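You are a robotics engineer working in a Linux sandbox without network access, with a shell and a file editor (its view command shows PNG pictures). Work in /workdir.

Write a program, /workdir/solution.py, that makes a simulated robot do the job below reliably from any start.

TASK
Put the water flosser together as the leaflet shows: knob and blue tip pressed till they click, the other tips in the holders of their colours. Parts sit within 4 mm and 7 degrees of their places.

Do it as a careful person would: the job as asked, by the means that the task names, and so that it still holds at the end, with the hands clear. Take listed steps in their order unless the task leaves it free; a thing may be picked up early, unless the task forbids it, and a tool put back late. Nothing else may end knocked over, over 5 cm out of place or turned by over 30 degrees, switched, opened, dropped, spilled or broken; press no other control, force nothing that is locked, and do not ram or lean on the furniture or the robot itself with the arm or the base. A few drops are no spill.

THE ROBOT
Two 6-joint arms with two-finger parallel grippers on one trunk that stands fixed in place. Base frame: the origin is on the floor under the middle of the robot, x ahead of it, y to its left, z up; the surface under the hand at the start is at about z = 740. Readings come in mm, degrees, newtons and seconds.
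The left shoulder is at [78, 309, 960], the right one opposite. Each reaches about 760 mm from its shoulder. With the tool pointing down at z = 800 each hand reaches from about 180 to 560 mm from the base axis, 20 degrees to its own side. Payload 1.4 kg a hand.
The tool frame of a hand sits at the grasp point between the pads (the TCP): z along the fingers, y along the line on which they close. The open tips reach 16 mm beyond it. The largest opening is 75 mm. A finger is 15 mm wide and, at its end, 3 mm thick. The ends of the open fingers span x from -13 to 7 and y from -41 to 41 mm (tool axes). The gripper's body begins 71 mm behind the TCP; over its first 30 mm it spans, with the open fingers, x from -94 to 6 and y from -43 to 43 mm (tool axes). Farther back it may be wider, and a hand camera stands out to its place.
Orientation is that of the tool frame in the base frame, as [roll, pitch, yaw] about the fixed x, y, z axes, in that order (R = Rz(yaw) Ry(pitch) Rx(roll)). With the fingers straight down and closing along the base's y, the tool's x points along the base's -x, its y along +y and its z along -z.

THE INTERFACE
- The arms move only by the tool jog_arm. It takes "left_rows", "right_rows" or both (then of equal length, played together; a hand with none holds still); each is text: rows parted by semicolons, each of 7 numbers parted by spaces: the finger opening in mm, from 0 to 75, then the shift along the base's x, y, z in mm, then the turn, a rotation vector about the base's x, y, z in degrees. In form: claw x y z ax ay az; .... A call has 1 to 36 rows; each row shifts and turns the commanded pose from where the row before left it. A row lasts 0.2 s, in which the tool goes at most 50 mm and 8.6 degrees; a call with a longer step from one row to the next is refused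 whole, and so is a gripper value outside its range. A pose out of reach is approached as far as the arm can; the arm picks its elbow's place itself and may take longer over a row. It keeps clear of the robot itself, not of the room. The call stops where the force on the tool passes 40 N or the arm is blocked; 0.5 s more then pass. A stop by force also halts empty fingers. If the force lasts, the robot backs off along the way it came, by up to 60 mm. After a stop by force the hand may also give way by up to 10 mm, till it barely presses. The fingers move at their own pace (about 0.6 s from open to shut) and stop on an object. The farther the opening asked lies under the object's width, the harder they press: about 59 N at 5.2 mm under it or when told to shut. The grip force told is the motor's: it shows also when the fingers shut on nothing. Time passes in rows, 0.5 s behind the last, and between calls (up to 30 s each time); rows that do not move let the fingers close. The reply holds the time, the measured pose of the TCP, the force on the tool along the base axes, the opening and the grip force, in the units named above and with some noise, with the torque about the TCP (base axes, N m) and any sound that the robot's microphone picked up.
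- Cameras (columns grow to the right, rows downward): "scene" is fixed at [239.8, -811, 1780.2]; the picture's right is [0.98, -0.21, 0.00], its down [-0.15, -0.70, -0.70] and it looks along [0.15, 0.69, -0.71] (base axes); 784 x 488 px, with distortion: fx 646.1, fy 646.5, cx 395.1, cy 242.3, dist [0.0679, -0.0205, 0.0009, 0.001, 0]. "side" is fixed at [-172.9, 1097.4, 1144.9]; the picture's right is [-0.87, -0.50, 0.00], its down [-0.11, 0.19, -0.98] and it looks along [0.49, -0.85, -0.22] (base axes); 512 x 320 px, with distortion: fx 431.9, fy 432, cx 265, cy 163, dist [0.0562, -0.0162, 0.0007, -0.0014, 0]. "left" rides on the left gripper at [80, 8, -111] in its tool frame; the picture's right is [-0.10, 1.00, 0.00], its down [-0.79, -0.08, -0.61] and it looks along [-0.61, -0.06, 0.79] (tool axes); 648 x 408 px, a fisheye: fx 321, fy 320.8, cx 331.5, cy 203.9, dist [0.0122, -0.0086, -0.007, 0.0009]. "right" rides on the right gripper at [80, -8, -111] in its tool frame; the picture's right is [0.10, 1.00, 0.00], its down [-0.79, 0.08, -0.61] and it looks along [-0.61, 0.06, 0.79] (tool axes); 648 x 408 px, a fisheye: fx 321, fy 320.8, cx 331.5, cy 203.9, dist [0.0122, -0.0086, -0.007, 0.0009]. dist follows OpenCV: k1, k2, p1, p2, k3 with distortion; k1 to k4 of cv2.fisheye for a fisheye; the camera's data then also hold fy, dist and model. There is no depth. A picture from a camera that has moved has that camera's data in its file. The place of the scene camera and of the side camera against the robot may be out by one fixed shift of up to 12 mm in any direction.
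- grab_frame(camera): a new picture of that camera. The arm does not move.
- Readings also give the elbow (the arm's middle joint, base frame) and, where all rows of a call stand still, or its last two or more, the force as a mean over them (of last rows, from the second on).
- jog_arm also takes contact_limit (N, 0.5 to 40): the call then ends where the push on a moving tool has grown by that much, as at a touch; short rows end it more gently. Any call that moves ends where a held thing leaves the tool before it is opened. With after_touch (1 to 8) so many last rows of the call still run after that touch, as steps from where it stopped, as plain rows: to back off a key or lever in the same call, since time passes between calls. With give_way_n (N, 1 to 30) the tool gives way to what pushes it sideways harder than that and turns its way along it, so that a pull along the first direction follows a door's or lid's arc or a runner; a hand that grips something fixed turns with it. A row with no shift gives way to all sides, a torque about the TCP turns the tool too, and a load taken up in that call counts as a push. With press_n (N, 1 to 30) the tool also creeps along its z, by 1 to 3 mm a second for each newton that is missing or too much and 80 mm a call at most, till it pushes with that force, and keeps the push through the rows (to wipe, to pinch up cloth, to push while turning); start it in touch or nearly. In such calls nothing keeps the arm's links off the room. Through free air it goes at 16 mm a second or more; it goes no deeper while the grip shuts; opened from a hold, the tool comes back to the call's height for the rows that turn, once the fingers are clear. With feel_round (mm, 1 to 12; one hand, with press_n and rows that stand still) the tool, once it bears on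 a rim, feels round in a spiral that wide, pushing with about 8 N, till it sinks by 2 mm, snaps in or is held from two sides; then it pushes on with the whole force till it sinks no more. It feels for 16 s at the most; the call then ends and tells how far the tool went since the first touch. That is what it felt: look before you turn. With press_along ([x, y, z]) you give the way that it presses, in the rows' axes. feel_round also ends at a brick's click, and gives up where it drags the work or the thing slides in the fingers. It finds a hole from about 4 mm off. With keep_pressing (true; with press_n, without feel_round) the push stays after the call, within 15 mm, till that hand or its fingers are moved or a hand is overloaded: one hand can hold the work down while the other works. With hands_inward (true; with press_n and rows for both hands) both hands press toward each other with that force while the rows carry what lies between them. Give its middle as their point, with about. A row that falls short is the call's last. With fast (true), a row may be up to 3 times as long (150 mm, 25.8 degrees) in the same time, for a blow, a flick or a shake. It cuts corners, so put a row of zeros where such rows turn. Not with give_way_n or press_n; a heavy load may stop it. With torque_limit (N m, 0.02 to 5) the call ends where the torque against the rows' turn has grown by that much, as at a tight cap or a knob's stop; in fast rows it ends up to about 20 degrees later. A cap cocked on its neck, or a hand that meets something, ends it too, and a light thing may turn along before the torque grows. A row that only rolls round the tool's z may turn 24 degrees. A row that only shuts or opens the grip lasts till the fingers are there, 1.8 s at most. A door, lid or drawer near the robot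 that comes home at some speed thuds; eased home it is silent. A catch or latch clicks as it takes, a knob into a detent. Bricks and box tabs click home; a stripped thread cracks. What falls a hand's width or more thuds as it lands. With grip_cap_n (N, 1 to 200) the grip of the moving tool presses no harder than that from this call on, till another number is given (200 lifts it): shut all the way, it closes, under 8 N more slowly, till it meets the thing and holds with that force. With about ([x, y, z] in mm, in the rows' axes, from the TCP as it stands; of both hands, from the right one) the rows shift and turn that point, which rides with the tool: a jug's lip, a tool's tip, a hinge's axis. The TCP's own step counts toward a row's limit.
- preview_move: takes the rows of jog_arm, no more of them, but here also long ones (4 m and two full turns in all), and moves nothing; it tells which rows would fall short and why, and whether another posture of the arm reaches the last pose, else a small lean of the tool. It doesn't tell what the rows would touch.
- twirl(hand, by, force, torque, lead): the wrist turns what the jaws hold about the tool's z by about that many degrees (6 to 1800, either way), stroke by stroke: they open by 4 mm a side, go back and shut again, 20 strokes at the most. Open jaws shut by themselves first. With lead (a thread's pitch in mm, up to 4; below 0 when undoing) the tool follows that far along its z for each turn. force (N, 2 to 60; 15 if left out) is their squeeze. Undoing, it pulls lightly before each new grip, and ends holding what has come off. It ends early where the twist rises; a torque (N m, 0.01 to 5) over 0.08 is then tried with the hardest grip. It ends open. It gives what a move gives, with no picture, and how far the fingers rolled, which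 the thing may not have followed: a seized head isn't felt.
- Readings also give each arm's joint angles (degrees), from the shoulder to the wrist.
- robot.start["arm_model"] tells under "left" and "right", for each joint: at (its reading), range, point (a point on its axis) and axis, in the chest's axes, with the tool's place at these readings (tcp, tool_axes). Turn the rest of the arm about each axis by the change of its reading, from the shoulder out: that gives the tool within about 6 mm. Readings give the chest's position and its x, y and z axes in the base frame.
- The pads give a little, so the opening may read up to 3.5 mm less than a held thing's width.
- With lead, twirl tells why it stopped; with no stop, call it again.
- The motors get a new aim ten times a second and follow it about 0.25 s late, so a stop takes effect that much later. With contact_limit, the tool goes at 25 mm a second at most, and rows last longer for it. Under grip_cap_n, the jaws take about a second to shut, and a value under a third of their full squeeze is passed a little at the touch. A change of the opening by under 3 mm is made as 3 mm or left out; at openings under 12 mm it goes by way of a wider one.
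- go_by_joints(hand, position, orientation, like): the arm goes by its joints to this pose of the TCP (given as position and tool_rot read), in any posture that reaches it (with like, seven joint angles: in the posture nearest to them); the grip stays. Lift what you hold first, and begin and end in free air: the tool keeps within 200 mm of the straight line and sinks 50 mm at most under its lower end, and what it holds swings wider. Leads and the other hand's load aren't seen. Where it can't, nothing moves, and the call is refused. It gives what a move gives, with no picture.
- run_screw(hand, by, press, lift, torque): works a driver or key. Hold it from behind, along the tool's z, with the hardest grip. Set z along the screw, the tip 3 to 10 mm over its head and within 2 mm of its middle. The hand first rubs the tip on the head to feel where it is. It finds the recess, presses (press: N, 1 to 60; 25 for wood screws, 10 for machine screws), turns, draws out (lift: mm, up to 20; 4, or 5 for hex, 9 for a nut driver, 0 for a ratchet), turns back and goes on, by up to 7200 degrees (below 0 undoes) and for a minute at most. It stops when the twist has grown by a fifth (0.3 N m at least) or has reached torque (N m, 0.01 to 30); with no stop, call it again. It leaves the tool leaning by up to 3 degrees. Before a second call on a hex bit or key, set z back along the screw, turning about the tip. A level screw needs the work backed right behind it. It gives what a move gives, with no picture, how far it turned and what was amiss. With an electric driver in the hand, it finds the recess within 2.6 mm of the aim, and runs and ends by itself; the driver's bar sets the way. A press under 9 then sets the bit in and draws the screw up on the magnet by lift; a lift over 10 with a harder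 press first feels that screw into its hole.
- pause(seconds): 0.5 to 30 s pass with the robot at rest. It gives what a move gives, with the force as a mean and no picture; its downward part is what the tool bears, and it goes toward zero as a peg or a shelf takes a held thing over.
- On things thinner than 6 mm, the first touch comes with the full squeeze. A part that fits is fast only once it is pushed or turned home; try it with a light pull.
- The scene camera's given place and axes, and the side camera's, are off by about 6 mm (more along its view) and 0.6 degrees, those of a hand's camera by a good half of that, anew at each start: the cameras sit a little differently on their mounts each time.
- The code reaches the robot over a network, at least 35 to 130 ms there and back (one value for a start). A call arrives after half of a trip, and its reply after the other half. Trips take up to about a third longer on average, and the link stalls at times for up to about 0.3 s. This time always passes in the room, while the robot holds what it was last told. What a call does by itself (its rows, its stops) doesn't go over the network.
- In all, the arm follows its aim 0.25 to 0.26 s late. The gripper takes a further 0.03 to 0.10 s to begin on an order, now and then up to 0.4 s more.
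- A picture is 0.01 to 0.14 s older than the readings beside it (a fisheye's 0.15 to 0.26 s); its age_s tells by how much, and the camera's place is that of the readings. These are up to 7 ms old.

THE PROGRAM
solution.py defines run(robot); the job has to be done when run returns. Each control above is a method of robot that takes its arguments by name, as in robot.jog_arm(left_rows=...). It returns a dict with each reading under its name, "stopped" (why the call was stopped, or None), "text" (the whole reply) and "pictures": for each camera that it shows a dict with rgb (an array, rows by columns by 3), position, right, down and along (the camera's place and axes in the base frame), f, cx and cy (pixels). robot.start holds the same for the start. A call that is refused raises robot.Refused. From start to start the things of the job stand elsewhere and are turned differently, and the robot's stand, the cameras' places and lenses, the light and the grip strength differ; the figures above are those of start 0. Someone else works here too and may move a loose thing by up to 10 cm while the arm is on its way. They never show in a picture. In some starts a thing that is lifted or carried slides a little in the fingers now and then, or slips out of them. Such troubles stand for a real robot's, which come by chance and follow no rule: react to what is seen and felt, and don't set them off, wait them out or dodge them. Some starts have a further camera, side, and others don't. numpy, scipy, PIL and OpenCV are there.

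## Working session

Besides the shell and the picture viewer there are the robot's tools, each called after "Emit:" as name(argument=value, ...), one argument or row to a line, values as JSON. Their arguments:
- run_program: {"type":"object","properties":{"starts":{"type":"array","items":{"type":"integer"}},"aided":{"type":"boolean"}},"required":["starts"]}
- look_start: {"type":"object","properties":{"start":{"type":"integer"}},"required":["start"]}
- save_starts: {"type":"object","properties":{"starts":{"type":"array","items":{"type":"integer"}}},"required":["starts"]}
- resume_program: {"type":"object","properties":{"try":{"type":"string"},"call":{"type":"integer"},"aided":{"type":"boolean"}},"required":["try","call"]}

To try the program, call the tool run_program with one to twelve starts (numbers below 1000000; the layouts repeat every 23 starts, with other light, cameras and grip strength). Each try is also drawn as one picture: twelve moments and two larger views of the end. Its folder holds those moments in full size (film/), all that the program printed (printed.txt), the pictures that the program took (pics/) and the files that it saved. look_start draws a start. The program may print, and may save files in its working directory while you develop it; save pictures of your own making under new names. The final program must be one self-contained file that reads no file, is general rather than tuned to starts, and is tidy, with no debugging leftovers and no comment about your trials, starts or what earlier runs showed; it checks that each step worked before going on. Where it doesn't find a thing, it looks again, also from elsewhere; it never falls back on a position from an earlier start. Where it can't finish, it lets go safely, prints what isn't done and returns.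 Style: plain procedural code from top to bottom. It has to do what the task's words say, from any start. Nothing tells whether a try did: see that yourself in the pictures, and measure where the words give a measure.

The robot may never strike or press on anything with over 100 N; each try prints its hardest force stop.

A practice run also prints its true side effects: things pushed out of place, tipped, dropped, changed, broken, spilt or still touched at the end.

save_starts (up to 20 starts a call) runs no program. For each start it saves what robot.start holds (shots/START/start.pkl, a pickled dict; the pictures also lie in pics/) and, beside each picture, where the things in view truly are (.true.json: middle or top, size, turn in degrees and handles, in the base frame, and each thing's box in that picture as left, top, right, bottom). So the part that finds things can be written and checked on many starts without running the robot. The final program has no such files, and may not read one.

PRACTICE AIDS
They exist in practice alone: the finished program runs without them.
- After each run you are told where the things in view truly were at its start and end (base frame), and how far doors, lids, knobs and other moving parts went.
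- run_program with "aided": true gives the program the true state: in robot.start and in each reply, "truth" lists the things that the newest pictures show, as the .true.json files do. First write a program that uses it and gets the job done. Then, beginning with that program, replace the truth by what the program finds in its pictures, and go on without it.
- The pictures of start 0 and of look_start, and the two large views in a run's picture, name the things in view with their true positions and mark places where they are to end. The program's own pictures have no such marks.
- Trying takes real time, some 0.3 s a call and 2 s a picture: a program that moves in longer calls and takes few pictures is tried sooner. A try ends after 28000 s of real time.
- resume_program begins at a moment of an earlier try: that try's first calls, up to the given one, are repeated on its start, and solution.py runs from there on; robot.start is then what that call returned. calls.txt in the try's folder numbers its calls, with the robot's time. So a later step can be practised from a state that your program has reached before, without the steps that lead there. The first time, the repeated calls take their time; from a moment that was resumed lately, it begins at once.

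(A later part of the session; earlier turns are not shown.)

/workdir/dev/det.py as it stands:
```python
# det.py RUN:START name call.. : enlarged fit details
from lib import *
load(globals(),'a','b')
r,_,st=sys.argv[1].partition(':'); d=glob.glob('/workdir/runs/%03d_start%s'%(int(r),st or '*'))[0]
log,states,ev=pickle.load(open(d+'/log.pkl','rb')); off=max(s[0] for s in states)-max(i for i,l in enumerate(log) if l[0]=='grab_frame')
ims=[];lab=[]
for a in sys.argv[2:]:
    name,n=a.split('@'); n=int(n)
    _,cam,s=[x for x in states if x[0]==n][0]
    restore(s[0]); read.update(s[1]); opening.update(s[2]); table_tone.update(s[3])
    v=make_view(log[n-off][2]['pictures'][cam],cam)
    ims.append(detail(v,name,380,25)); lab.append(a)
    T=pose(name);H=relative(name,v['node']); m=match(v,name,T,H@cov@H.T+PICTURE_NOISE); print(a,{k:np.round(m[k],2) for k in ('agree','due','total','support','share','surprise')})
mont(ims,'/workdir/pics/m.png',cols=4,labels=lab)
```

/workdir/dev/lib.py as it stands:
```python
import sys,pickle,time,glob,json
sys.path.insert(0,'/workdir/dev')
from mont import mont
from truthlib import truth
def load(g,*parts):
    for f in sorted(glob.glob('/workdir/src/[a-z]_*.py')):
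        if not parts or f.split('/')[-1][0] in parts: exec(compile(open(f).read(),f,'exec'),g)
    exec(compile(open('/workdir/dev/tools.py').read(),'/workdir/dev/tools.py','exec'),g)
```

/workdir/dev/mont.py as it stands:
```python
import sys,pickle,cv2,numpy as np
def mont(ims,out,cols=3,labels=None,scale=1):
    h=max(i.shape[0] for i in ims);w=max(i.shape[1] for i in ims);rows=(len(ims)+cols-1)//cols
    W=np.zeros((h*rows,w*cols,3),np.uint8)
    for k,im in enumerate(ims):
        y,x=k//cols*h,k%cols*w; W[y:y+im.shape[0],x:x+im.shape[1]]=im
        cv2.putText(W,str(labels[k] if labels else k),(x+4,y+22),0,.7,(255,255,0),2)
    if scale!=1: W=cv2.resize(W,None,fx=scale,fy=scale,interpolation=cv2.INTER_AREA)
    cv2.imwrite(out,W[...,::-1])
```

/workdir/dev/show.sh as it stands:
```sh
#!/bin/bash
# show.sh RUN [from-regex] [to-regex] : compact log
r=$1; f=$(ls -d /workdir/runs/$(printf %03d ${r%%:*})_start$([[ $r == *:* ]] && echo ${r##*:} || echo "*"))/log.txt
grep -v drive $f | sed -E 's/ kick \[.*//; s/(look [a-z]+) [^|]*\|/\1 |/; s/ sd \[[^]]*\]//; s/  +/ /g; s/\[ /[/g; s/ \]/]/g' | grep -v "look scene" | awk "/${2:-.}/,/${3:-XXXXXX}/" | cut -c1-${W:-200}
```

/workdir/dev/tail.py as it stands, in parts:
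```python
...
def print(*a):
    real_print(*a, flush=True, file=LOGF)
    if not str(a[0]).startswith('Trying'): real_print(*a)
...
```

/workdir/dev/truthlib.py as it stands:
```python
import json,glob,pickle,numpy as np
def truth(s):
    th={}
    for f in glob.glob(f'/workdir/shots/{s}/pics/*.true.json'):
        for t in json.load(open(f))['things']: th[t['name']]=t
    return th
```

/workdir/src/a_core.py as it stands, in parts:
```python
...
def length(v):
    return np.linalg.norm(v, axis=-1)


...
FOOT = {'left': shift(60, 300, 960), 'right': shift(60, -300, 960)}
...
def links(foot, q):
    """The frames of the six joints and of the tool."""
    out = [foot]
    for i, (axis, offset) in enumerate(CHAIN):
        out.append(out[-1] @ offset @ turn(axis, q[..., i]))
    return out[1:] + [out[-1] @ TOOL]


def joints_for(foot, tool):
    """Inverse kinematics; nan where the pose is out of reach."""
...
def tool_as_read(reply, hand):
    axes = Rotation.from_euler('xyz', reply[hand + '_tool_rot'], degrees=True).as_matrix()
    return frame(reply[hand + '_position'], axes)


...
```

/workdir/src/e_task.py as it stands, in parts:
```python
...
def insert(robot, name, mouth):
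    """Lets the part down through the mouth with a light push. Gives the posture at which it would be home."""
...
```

View /workdir/pics/m.png

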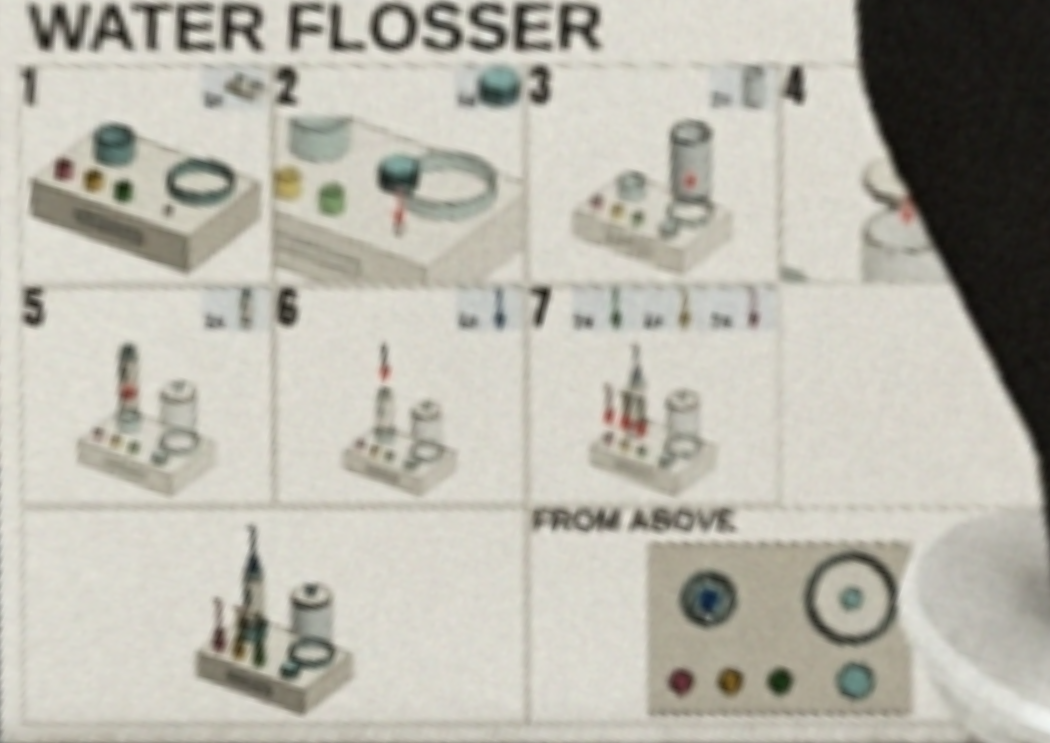

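```bash
cd /workdir/dev; python det.py 17:101 blue@3 blue@4 blue@8 green@8 | sed 's/np.[a-z0-9]*//g'; cp ../pics/m.png /tmp/1.png; python det.py 17:103 blue@10 green@10 yellow@10 pink@10| sed 's/np.[a-z0-9]*//g'; python -c "
import cv2,numpy as np
a=cv2.imread('/tmp/1.png');b=cv2.imread('/workdir/pics/m.png')
c=np.hstack([cv2.imread('/workdir/runs/017_start101/o008.jpg'),np.pad(cv2.imread('/workdir/runs/017_start103/o010.jpg'),((0,80),(0,88),(0,0)))])
cv2.imwrite('/workdir/pics/m.png',np.vstack([a,b,c[:,:1520]]))"
```

```text
blue@3 {'agree': (36), 'due': (38), 'total': (38), 'support': (1.0), 'share': (0.95), 'surprise': (0.92)}
blue@4 {'agree': (5), 'due': (24), 'total': (24), 'support': (0.21), 'share': (0.21), 'surprise': (0.88)}
blue@8 {'agree': (4), 'due': (24), 'total': (24), 'support': (0.17), 'share': (0.17), 'surprise': (1.05)}
green@8 {'agree': (10), 'due': (25), 'total': (25), 'support': (0.4), 'share': (0.4), 'surprise': (1.83)}
blue@10 {'agree': (6), 'due': (31), 'total': (31), 'support': (0.19), 'share': (0.19), 'surprise': (1.33)}
green@10 {'agree': (5), 'due': (24), 'total': (24), 'support': (0.21), 'share': (0.21), 'surprise': (2.13)}
yellow@10 {'agree': (3), 'due': (36), 'total': (36), 'support': (0.08), 'share': (0.08), 'surprise': (1.4)}
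pink@10 {'agree': (43), 'due': (45), 'total': (45), 'support': (1.0), 'share': (0.96), 'surprise': (1.03)}
```

View /workdir/pics/m.png

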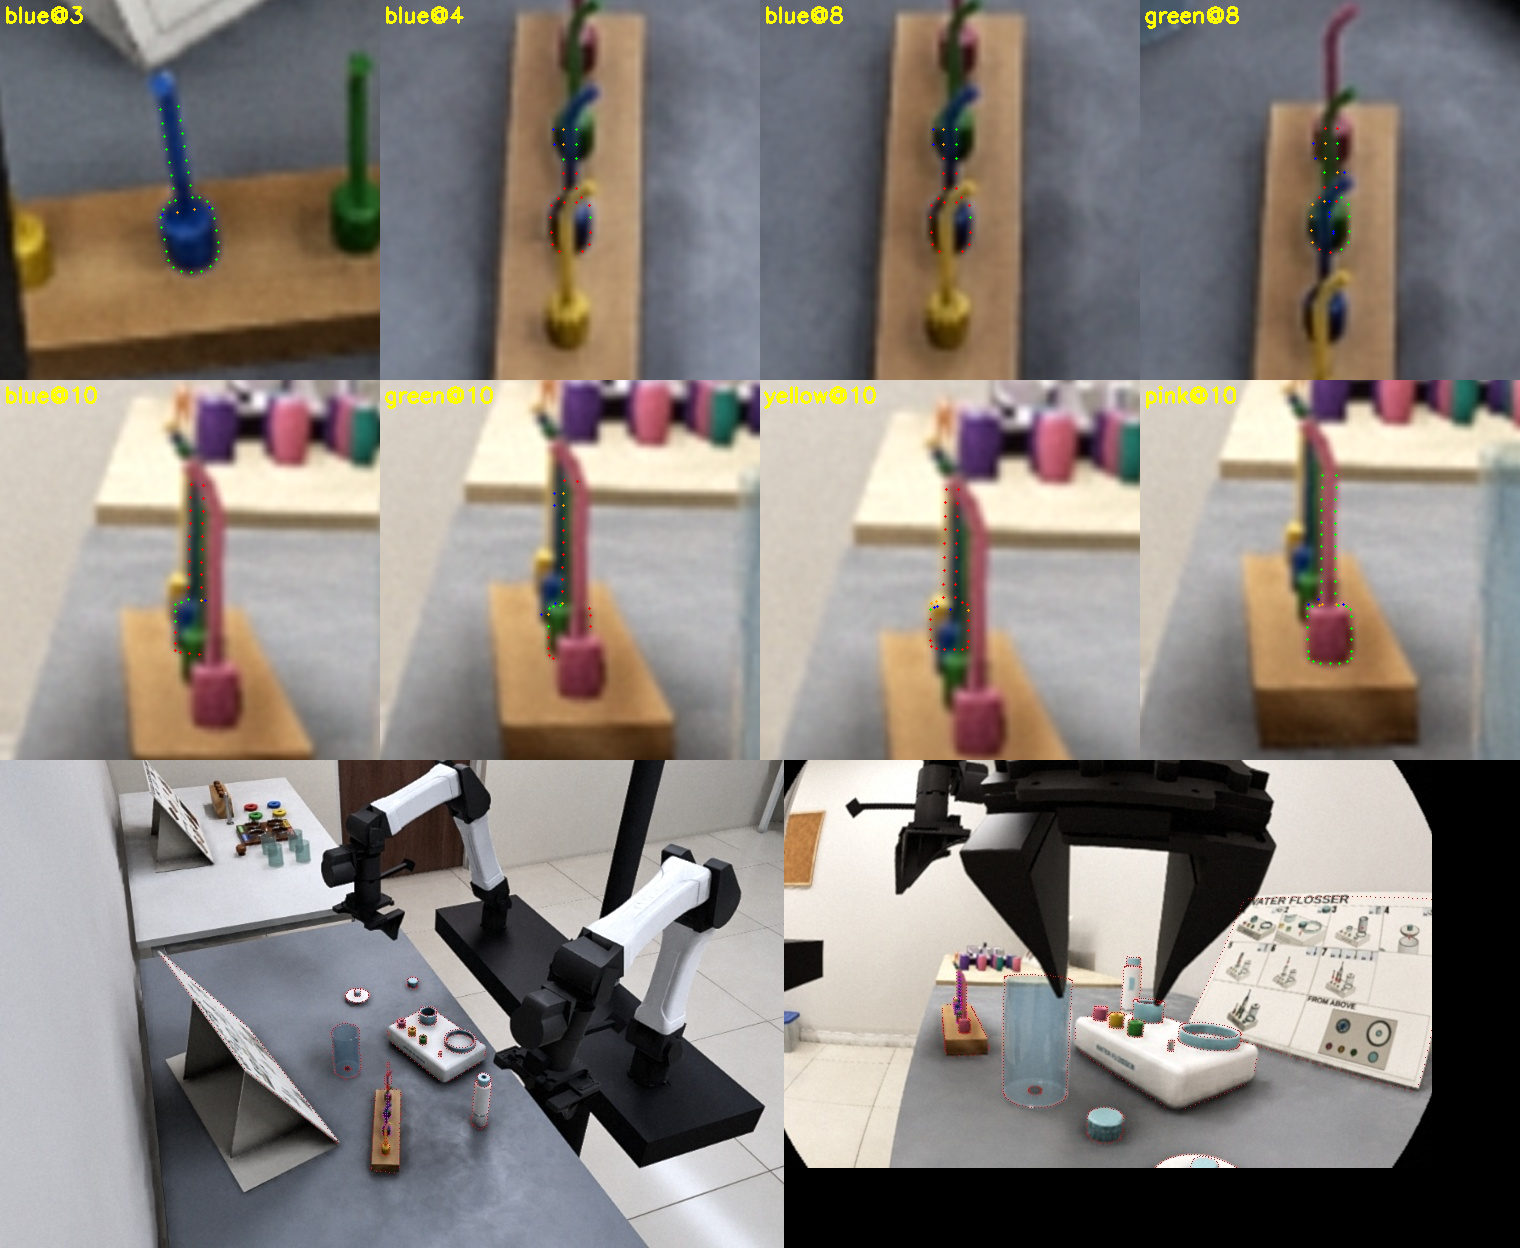

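```bash
cd /workdir; W=150 dev/show.sh 17:102 "TAKE blue" "not where" | grep -v search | tail -22; cat > /tmp/a.py <<'E'
import sys; sys.path.insert(0,'/workdir/dev')
from lib import *
load(globals(),'a')
def dump(run,h,n0,n1):
  log,states,ev=pickle.load(open(f'runs/{run}/log.pkl','rb'))
  st=[s for s in states if s[0]==n0][0][2]
  T=links(FOOT[h],st[4][h])[-1]; first=links(FOOT[h],st[1][h])[-1]; last=first
  for i in range(n0+1,n1+1):
    n,k,r=log[i]
    if n!='jog_arm': continue
    for row in k[h+'_rows'].split(';'):
        v=np.array(row.split(),float); T[:3,3]+=v[1:4]; T[:3,:3]=Rotation.from_rotvec(v[4:],degrees=True).as_matrix()@T[:3,:3]
    now=tool_as_read(r,h); ref=last if r['stopped'] else now
    with np.printoptions(precision=1): print(i,'pos',now[:3,3]-first[:3,3],'lag %.0f'%length(T[:3,3]-ref[:3,3]),joints_for(FOOT[h],T)-joints_for(FOOT[h],ref),joints_for(FOOT[h],T),r[h+'_force'],r[h+'_wrist_torque'],(r['stopped'] or '')[:20],len(k[h+'_rows'].split(';')))
    last=now
for run,h,n in (('017_start102','left',292),('017_start103','right',50),('017_start103','right',111)):
  states=pickle.load(open(f'runs/{run}/log.pkl','rb'))[1]
  print(run); dump(run,h,max(s[0] for s in states if s[0]<n),n)
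E
python /tmp/a.py; W=130 dev/show.sh 17:103 "PUT knob" "bearings" | grep -v search | grep -B3 -A6 -m2 insert
```

```text
[287] look left | at [6.2 -3.3 9.8] lean 2.1 | in tool [19.6 -0.1 29.7] axis [-42.5 -0.3 -38.4]
[292] !! jog_arm stopped in row 3 (left hand): the arm was blocked; the commanded pose is now the measured one []
[292] press calls 5 at [10.1 -5. 5.2] F [-0.8, -0.2, 3.1] [0.05, 0.15, 0.04]
[294] claw (28.6,) 28.7 0.0
[296] look left | at [8.8 -4.8 2.5] lean 5.4
[296] == STEP blue False
[297] bearings [0.1 0.1 0. 0. 0.1 0.1]
[297] == TAKE blue L18/50: 5.2 
[299] look left | at [7. -3.6 3.] lean 7.5
[302] look left | at [1.1 -0.3 4.2] lean 3.1
[304] look left | at [1. -0.2 4.5] lean 3.2
[306] look left | at [0.9 -0.2 4.7] lean 3.5
[307] home [0.6 1.1 0.4] calls 1 res [0.3 -0.5 1.1]
[308] look left | at [1. -0.3 4.8] lean 3.7
[309] claw (0, 200) 12.6 51.6
[310] look left | at [1.6 -0.7 4.9] lean 5.0 | in tool [18.7 -0.7 30.1] axis [-42.8 0.9 -38.1]
[312] look left | at [-1.2 1.2 37.8] lean 3.9 | in tool [18.7 -0.7 30.1] axis [-42.8 0.8 -38.1]
[312] == PUT blue
[314] look left | at [-1.1 3.2 75.3] lean 0.9 | in tool [18.7 -0.7 30.1] axis [-42.8 0.8 -38.1]
[317] look left | at [-2. 2.9 75.] lean 0.9 | in tool [18.7 -0.7 30.1] axis [-42.8 0.8 -38.1]
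[320] look left | at [-1.3 1.4 77.7] lean 0.6 | in tool [18.7 -0.7 30.] axis [-42.8 0.8 -38.1]
Trying again: the wand was not where it had been
017_start102
288 pos [-0.1  0.8 -0.8] lag 60 [0.  2.7 2.3 5.1 0.  0.1] [-28.9  33.   77.6  30.   -1.4   2.4] [1.3, -0.8, 7.2] [-0.04, 0.01, 0.05]  3
289 pos [-2.8  1.6 -5.2] lag 76 [0.  3.9 2.5 6.1 0.2 0.1] [-29.   34.2  78.5  30.9  -1.3   2.3] [-1.0, -0.5, 9.1] [0.03, 0.02, 0.0]  3
290 pos [ 0.3  0.4 -6.1] lag 93 [0.1 4.7 3.1 7.7 0.1 0.1] [-28.9  35.4  79.2  31.4  -1.4   2.4] [-2.7, 1.6, 10.8] [0.02, -0.01, 0.01]  3
291 pos [ 0.4  0.2 -8.7] lag 118 [ 0.   5.8  3.9 10.1  0.1  0.2] [-28.9  36.7  80.4  33.1  -1.3   2.4] [-1.3, 0.4, 15.8] [0.0, 0.1, 0.01]  4
292 pos [ 3.5 -1.5 -4.6] lag 138 [ 0.   7.1  4.9 11.2  0.1  0.2] [-28.9  38.   81.3  34.2  -1.3   2.4] [-0.8, -0.2, 3.1] [0.05, 0.15, 0.04] stopped in row 3 (le 3
017_start103
47 pos [ 0.2 -0.4 -0.3] lag 55 [-0.   2.6  1.9  2.9 -0.3 -0. ] [34.6 67.6 46.3 25.7  0.  -2. ] [0.2, -1.0, 5.3] [-0.02, 0.05, -0.02]  2
48 pos [-0.5 -0.6 -1.2] lag 81 [ 0.1  4.1  2.6  4.1 -0.3  0.1] [34.7 69.  47.2 26.8 -0.1 -2. ] [-1.6, -1.6, 9.2] [0.01, 0.02, 0.03]  4
49 pos [-0.7 -1.5 -2.3] lag 106 [ 0.1  5.5  3.3  5.2 -0.2  0.1] [34.6 70.5 48.1 27.7 -0.  -2. ] [-3.5, -2.7, 13.6] [0.01, -0.03, 0.0]  4
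50 pos [4.9 2.2 0.4] lag 131 [ 0.2  7.   4.1  6.1 -0.3  0.1] [34.8 71.9 48.9 28.7 -0.1 -2. ] [1.1, 0.4, 1.0] [-0.03, 0.02, 0.02] stopped in row 4 (ri 4
017_start103
108 pos [-1.1 -0.7 -1.7] lag 51 [ 0.1  3.   1.5  1.5 -0.   0.1] [34.3 69.2 44.  24.1 -1.4 -3.6] [-1.4, -1.5, 4.7] [-0.01, 0.03, 0.02]  6
109 pos [-1.5 -0.9 -3. ] lag 76 [ 0.1  4.4  2.   2.7 -0.1  0.1] [34.3 70.6 44.8 25.  -1.4 -3.6] [-4.1, -2.0, 10.6] [0.03, 0.01, 0.01]  4
110 pos [ 1.   1.  -4.1] lag 103 [ 0.1  5.5  2.7  5.3 -0.1  0.1] [34.3 72.1 45.7 26.  -1.4 -3.6] [-3.8, -2.9, 11.6] [0.03, -0.01, 0.03]  4
111 pos [ 5.5  3.4 -1.7] lag 138 [ 0.1  7.2  3.9  7.  -0.1  0.1] [34.3 73.8 46.9 27.7 -1.4 -3.6] [1.6, 1.4, 1.3] [0.03, 0.02, 0.01] stopped in row 4 (ri 4
[38] look right | at [0.9 1.7 17.1] lean 0.3 | in tool [6.9 0.1 21.] axis [-44.4 -1. -36.2]
[43] home [0.4 -0.9 -1.8] calls 5 res [0.4 0.4 2.2]
[44] look right | at [1.7 1.5 16.9] lean 0.7 | in tool [6.9 0.2 21.] axis [-44.4 -1. -36.2]
[44] insert, gap 7.6
[46] look right | at [0.3 0. 1.] lean 0.4 | in tool [7. 0.2 20.9] axis [-44.5 -1.1 -36.1]
[50] !! jog_arm stopped in row 4 (right hand): the arm was blocked; the commanded pose is now the measured one []
[50] press calls 4 at [5.5 2.3 2.] F [1.1, 0.4, 1.0] [-0.03, 0.02, 0.02]
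[52] claw (40.6,) 40.6 0.1
[54] look right | at [4.8 2.2 0.5] lean 1.7
[54] == STEP knob False
--
[81] look right | at [-0.3 2. 14.] lean 0.7 | in tool [8.4 0.8 21.1] axis [-44.7 -2. -35.7]
[84] home [1.5 -1.2 1.3] calls 3 res [-0.4 -0. -1.1]
[85] look right | at [0.9 0.8 14.3] lean 0.5 | in tool [8.4 0.8 21.2] axis [-44.7 -2.1 -35.8]
[85] insert, gap 5.0
[88] look right | at [1.5 1.2 1.1] lean 0.8 | in tool [8.4 0.8 21.2] axis [-44.7 -2.2 -35.8]
[91] !! jog_arm stopped in row 4 (right hand): the arm was blocked; the commanded pose is now the measured one []
[91] press calls 3 at [3.7 1.8 1.9] F [0.2, -1.2, 1.9] [0.06, -0.04, -0.01]
[93] claw (40.4,) 40.4 0.0
[95] look right | at [3.6 2. 0.4] lean 2.2
[95] == STEP knob False
```

```bash
cd /workdir; wc -l src/*.py; cat dev/build.sh; cat src/a_core.py
```

```text
  360 src/a_core.py
  399 src/b_vision.py
  286 src/c_plan.py
  202 src/d_move.py
  348 src/e_task.py
 1595 total
#!/bin/bash
cd /workdir
cat src/[a-z]_*.py > solution.py
if [ "$1" != final ]; then sed '/^def layout/,/^    return d/d' dev/tools.py >> solution.py; cat dev/tail.py >> solution.py; fi
python -c "import ast;ast.parse(open('/workdir/solution.py').read())" && wc -l solution.py
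"""Put the water flosser together.

The places of the parts and the errors of arms and cameras are held in one Kalman filter, which is fed
by fitting the parts' outlines to pictures. Grips and paths are searched against a collision model.
Lengths are in mm, angles in degrees, poses are 4 x 4 frames.
"""
import copy
import itertools

import cv2
import numpy as np
from scipy.spatial.transform import Rotation

RAD = np.pi / 180
TABLE = 740.0
HANDS = ('left', 'right')
TIPS = ('blue', 'green', 'yellow', 'pink')


# ---------------------------------------------------------------- frames

def shift(x=0.0, y=0.0, z=0.0):
    p = np.stack(np.broadcast_arrays(x, y, z), -1)
    T = np.tile(np.eye(4), p.shape[:-1] + (1, 1))
    T[..., :3, 3] = p
    return T


def turn(axis, angle):
    a = np.asarray(angle) * RAD
    i, j = ((1, 2), (2, 0), (0, 1))['xyz'.index(axis)]
    T = np.tile(np.eye(4), a.shape + (1, 1))
    T[..., i, i] = T[..., j, j] = np.cos(a)
    T[..., j, i], T[..., i, j] = np.sin(a), -np.sin(a)
    return T


def frame(position, axes):
    T = shift(*position)
    T[:3, :3] = Rotation.from_matrix(axes).as_matrix()
    return T


def inv(T):
    return np.linalg.inv(T)


def apply(T, points):
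    return points @ np.swapaxes(T[..., :3, :3], -1, -2) + (T[..., None, :3, 3] if T.ndim > 2 else T[:3, 3])


def nudge(twist):
    return frame(twist[:3], Rotation.from_rotvec(twist[3:], degrees=True).as_matrix())


def twist_of(T):
    return np.r_[T[:3, 3], Rotation.from_matrix(T[:3, :3]).as_rotvec(degrees=True)]


def adjoint(T):
    """Carries a small twist in the axes of T over to the axes in which T is given."""
    A = np.zeros((6, 6))
    A[:3, :3] = A[3:, 3:] = T[:3, :3]
    A[:3, 3:] = np.cross(T[:3, 3], T[:3, :3].T).T * RAD
    return A


def length(v):
    return np.linalg.norm(v, axis=-1)


def ramp(x, low, high):
    return np.clip((x - low) / (high - low), 0, 1)


def lean_of(T):
    return np.arccos(np.clip(T[2, 2], -1, 1)) / RAD


def yaw_of(T):
    return np.arctan2(T[1, 0], T[0, 0]) / RAD


def flat(T):
    """The pose set level on the table."""
    return shift(T[0, 3], T[1, 3], TABLE) @ turn('z', yaw_of(T))


def wrap(angle):
    return (angle + 180) % 360 - 180


# ---------------------------------------------------------------- arms

FOOT = {'left': shift(60, 300, 960), 'right': shift(60, -300, 960)}
SIDE = {'left': 1, 'right': -1}
UPPER_ARM, FOREARM, WRIST = 264.0, 252.2, 74.0
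CHAIN = (('z', shift()), ('y', shift(20)), ('y', shift(z=UPPER_ARM)), ('y', shift(z=FOREARM)),
         ('x', shift(z=WRIST)), ('z', shift()))
TOOL = shift(44, 0, 166.3)
JOINT_LOW = np.array([-80, -45, 16, -68, -75, -110])
JOINT_HIGH = np.array([80, 105, 152, 96, 75, 110])


def links(foot, q):
    """The frames of the six joints and of the tool."""
    out = [foot]
    for i, (axis, offset) in enumerate(CHAIN):
        out.append(out[-1] @ offset @ turn(axis, q[..., i]))
    return out[1:] + [out[-1] @ TOOL]


def joints_for(foot, tool):
    """Inverse kinematics; nan where the pose is out of reach."""
    W = inv(foot) @ tool @ inv(TOOL)
    x, y, z = W[..., 0, 3], W[..., 1, 3], W[..., 2, 3]
    swing = np.arctan2(y, x) / RAD
    M = turn('z', -swing) @ W
    pitch = np.arctan2(M[..., 0, 2], M[..., 2, 2]) % (2 * np.pi)
    side = np.arcsin(np.clip(-M[..., 1, 2], -1, 1))
    roll = np.arctan2(M[..., 1, 0], M[..., 1, 1])
    u, v = np.hypot(x, y) - 20 - WRIST * np.sin(pitch), z - WRIST * np.cos(pitch)
    with np.errstate(invalid='ignore'):
        elbow = np.arccos((u * u + v * v - UPPER_ARM ** 2 - FOREARM ** 2) / (2 * UPPER_ARM * FOREARM))
    shoulder = np.arctan2(u, v) - np.arctan2(FOREARM * np.sin(elbow), UPPER_ARM + FOREARM * np.cos(elbow))
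    return np.stack([swing * RAD, shoulder, elbow, pitch - shoulder - elbow, side, roll], -1) / RAD


def joint_twists(frames):
    """Twist in the base frame for one degree of each joint, as columns."""
    return np.array([adjoint(T)[:, 3 + 'xyz'.index(axis)] for T, (axis, _) in zip(frames, CHAIN)]).T


def weight_moments(q):
    """Shape of the weight's moment on each joint."""
    upper, fore, wrist = np.sin(np.cumsum(q[..., 1:4], -1) * RAD).T
    side = np.sin(q[..., 4] * RAD) * np.cos(q[..., 1:4].sum(-1) * RAD).T
    return np.array([0 * side, .58 * upper + .33 * fore + .13 * wrist, .33 * fore + .13 * wrist,
                     .13 * wrist, -.06 * side, 0 * side]).T


# ---------------------------------------------------------------- things

def disc(colour, z0, z1, radius, bore=0.0, x=0.0, y=0.0, blur=0.0):
    return dict(colour=colour, middle=np.array([x, y, (z0 + z1) / 2]),
                half=np.array([radius, radius, (z1 - z0) / 2]), round=True, bore=bore, blur=blur)


def brick(colour, z0, z1, wide, deep, fillet=0.01, x=0.0, y=0.0):
    return dict(colour=colour, middle=np.array([x, y, (z0 + z1) / 2]),
                half=np.array([wide, deep, z1 - z0]) / 2, round=False, fillet=fillet, blur=0.0)


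HOLDERS = {'green': (0, -38), 'yellow': (-36, -38), 'pink': (-72, -38)}
SEAT, CUP, SHAFT = (52, 22), (-52, 22), (55, -38)
LEAFLET_LEAN = turn('x', -30.5)

# Solids of each thing in its own frame. Those without a colour only take up room.
SOLIDS = {
    'base': [*[disc(colour, 44, 59.1, 8.3, 0, *xy) for colour, xy in HOLDERS.items()],
             brick('white', 0, 44, 190, 125, 8), disc('teal', 44, 56, 33.4, 29.8, *SEAT),
             disc('teal', 44, 68, 19.9, 15.8, *CUP), disc('steel', 44, 53.3, 2.9, 0, *SHAFT)],
    'block': [brick('wood', 0, 20, 190, 50)],
    'leaflet': [brick('white', 0, 297, 420, 2), brick(None, 0, 260, 420, 120, y=60)],
    'tank': [disc('teal', 2, 104.6, 28, blur=.9), disc('steel', 3.2, 4.4, 6), disc(None, 0, 105, 29)],
    'wand': [disc('teal', 105.4, 119, 11.8), disc('white', 0, 103, 15)],
    'lid': [disc('teal', 11.4, 24.5, 7.6), disc('white', 9.4, 10.4, 28.7), disc(None, 0, 11, 29)],
    'knob': [disc('teal', .3, 15.3, 13.1, blur=.25)],
    **{tip: [disc(tip, 14.4, 30, 7.1), disc(tip, 30, 75, 2.25), disc(tip, 0, 14, 3.5), disc(None, 75, 83, 4),
             *[disc(None, 83, 91, 3, y=y) for y in (-8, -3, 3, 8)]] for tip in TIPS},
}
THINGS = tuple(SOLIDS)


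# ---------------------------------------------------------------- the filter

NODES = THINGS + ('scene', 'left foot', 'right foot', 'left camera', 'right camera')
ARM_TERMS = tuple(f'{hand} {term}' for hand in HANDS for term in ('offset', 'sag', 'wobble'))
SLOT = {name: slice(6 * i, 6 * i + 6) for i, name in enumerate(NODES + ARM_TERMS)}
WOBBLE = np.array([.15, .15, .15, .25, .25, .25])

cov = np.zeros((6 * len(SLOT), 6 * len(SLOT)))
parent = {}     # node -> the node that carries it, None for the room
rest = {}       # node -> its frame in that of its parent
error = {term: np.zeros(6) for term in ARM_TERMS}
read = {}       # hand -> joint angles as read
opening = {}    # hand -> width between the fingers
missing = set()     # things that weren't where they should have shown
FILTER = (cov, parent, rest, error, missing)


def restore(saved):
    saved = copy.deepcopy(saved)
    cov[:] = saved[0]
    for live, old in zip(FILTER[1:], saved[1:]):
        live.clear()
        live.update(old)


def bend(hand, q):
    """True joint angles less those read."""
    return error[hand + ' offset'] + error[hand + ' wobble'] + error[hand + ' sag'] * weight_moments(q)


def true_links(hand, q=None):
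    q = read[hand] if q is None else q
    return links(rest[hand + ' foot'], q + bend(hand, q))


def joints_to(hand, tool):
    """The readings at which the tool truly has this pose."""
    q = joints_for(rest[hand + ' foot'], tool)
    return q - bend(hand, q)


def pose(node):
    if node is None:
        return np.eye(4)
    return true_links(node)[-1] if node in HANDS else pose(parent[node]) @ rest[node]


def sensitivity(node):
    """Twist of the node in the base frame for a unit of each state."""
    if node is None:
        return np.zeros((6, len(cov)))
    if node in HANDS:
        J, twists = sensitivity(node + ' foot'), joint_twists(true_links(node))
        J[:, SLOT[node + ' offset']] = J[:, SLOT[node + ' wobble']] = twists
        J[:, SLOT[node + ' sag']] = twists * weight_moments(read[node])
        return J
    J = sensitivity(parent[node])
    J[:, SLOT[node]] = adjoint(pose(node))
    return J


def relative(node, other):
    """Twist of the node against the other, in the node's own axes, for a unit of each state."""
    return adjoint(inv(pose(node))) @ (sensitivity(node) - sensitivity(other))


def absorb(H, prior, twist, posterior):
    """Takes in that the twist H x, of the prior covariance, was found to have this mean and covariance."""
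    gain = cov @ H.T @ np.linalg.inv(prior)
    step = gain @ twist
    cov[:] -= gain @ (prior - posterior) @ gain.T
    cov[:] = (cov + cov.T) / 2
    for node in rest:
        rest[node] = rest[node] @ nudge(step[SLOT[node]])
    for term in error:
        error[term] += step[SLOT[term]]


def loosen(node, sigma, axes=None):
    """Adds doubt about the node's pose, along and about the given axes (else the room's, at the node)."""
    T = pose(node)
    A = adjoint(inv(T) @ (shift(*T[:3, 3]) if axes is None else axes)) * sigma
    cov[SLOT[node], SLOT[node]] += A @ A.T


def forget(node):
    cov[SLOT[node], :] = cov[:, SLOT[node]] = 0
    rest.pop(node, None)


def settle(node, carrier, local, sigma):
    """Starts the node afresh at this frame of its carrier."""
    forget(node)
    parent[node], rest[node] = carrier, local
    loosen(node, sigma)


def hand_over(node, carrier):
    """From now on the node rides with another carrier."""
    H, slot = relative(node, carrier), SLOT[node]
    rest[node], parent[node] = inv(pose(carrier)) @ pose(node), carrier
    cov[slot, :] = H @ cov
    cov[:, slot] = cov @ H.T


def spin(node, angle):
    """Turns the node's frame about its own z."""
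    A, slot = adjoint(turn('z', -angle)), SLOT[node]
    rest[node] = rest[node] @ turn('z', angle)
    cov[slot, :] = A @ cov[slot, :]
    cov[:, slot] = cov[:, slot] @ A.T


def note_joints(hand, q):
    """Takes new joint readings; the arm's unexplained error wanders as it moves."""
    travel = np.abs(q - read.get(hand, q))
    keep = np.exp(-travel.max() / 40) * np.where(travel > .08, .97, 1)
    slot = SLOT[hand + ' wobble']
    error[hand + ' wobble'] *= keep
    cov[slot, :] *= keep[:, None]
    cov[:, slot] *= keep
    cov[slot, slot] += np.diag(WOBBLE ** 2 * (1 - keep ** 2))
    read[hand] = q


def tool_as_read(reply, hand):
    axes = Rotation.from_euler('xyz', reply[hand + '_tool_rot'], degrees=True).as_matrix()
    return frame(reply[hand + '_position'], axes)


def camera_as_read(picture):
    return frame(picture['position'], np.array([picture['right'], picture['down'], picture['along']]).T)


def start_filter(start):
    settle('scene', None, camera_as_read(start['pictures']['scene']), [8, 8, 8, .6, .6, .6])
    for hand in HANDS:
        tool = tool_as_read(start, hand)
        for term, sigma in (('offset', [.7, .9, .9, 2, 1.5, 2]), ('sag', [0, .7, 1, 2, 2, 0]), ('wobble', WOBBLE)):
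            slot = SLOT[f'{hand} {term}']
            cov[slot, slot] = np.diag(np.square(sigma))
        note_joints(hand, joints_for(FOOT[hand], tool))
        opening[hand] = start[hand + '_grip_width']
        settle(hand + ' foot', None, FOOT[hand], [6, 6, 6, .7, .7, .7])
        settle(hand + ' camera', hand, inv(tool) @ camera_as_read(start['pictures'][hand]), [3, 3, 3.5, .4, .4, .4])


# ---------------------------------------------------------------- the robot's body, as balls

def ball_grid(xs, ys, zs, radius):
    return np.array([[x, y, z, radius] for x in xs for y in ys for z in zs], float)


def finger_balls():
    """One finger, its pad at y = 0."""
    balls = []
    for z in (14.3, 10.5, 6, 0, -7, -16, -27, -39, -51):
        radius = np.interp(z, [-50, 14.3], [14, 1.7])
        far = np.interp(z, [-47, -38, -22, 0, 16], [-94, -60, -40, -20, -7]) + radius
        balls += [[x, radius, z, radius] for x in np.linspace(6 - radius, far, int((6 - far) / (radius + 3)) + 1)]
    return np.array(balls)


FINGER = finger_balls()
PALM = np.vstack([ball_grid(np.linspace(-83, -5, 6), np.linspace(-32, 32, 5), [-70], 12.5),
                  ball_grid([-44], [0], [-105, -130, -155, -180], 32), ball_grid([-44], [0], [-205, -240], 42),
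                  ball_grid([-83], [0], [-95], 16), ball_grid([0, 20, 40, 60], [0], [-122], 12),
                  ball_grid([88], [-6, 6], [-120], 22)])
ARM_BALLS = {1: ball_grid([0], [0], np.linspace(0, UPPER_ARM, 6), 50),
             2: ball_grid([-20], [0], np.linspace(0, FOREARM, 7), 48),
             3: ball_grid([-45, -80], [0], [WRIST], 40)}


def hand_balls(width):
    finger = FINGER + [0, width / 2, 0, 0]
    return np.vstack([finger, finger * [1, -1, 1, 1], PALM])


def placed(T, balls):
    centres = apply(T, balls[:, :3])
    return np.concatenate([centres, np.broadcast_to(balls[:, 3:], centres.shape[:-1] + (1,))], -1)


def body_balls(frames, width):
    return np.concatenate([placed(frames[-1], hand_balls(width))]
                          + [placed(frames[i], balls) for i, balls in ARM_BALLS.items()], -2)
```

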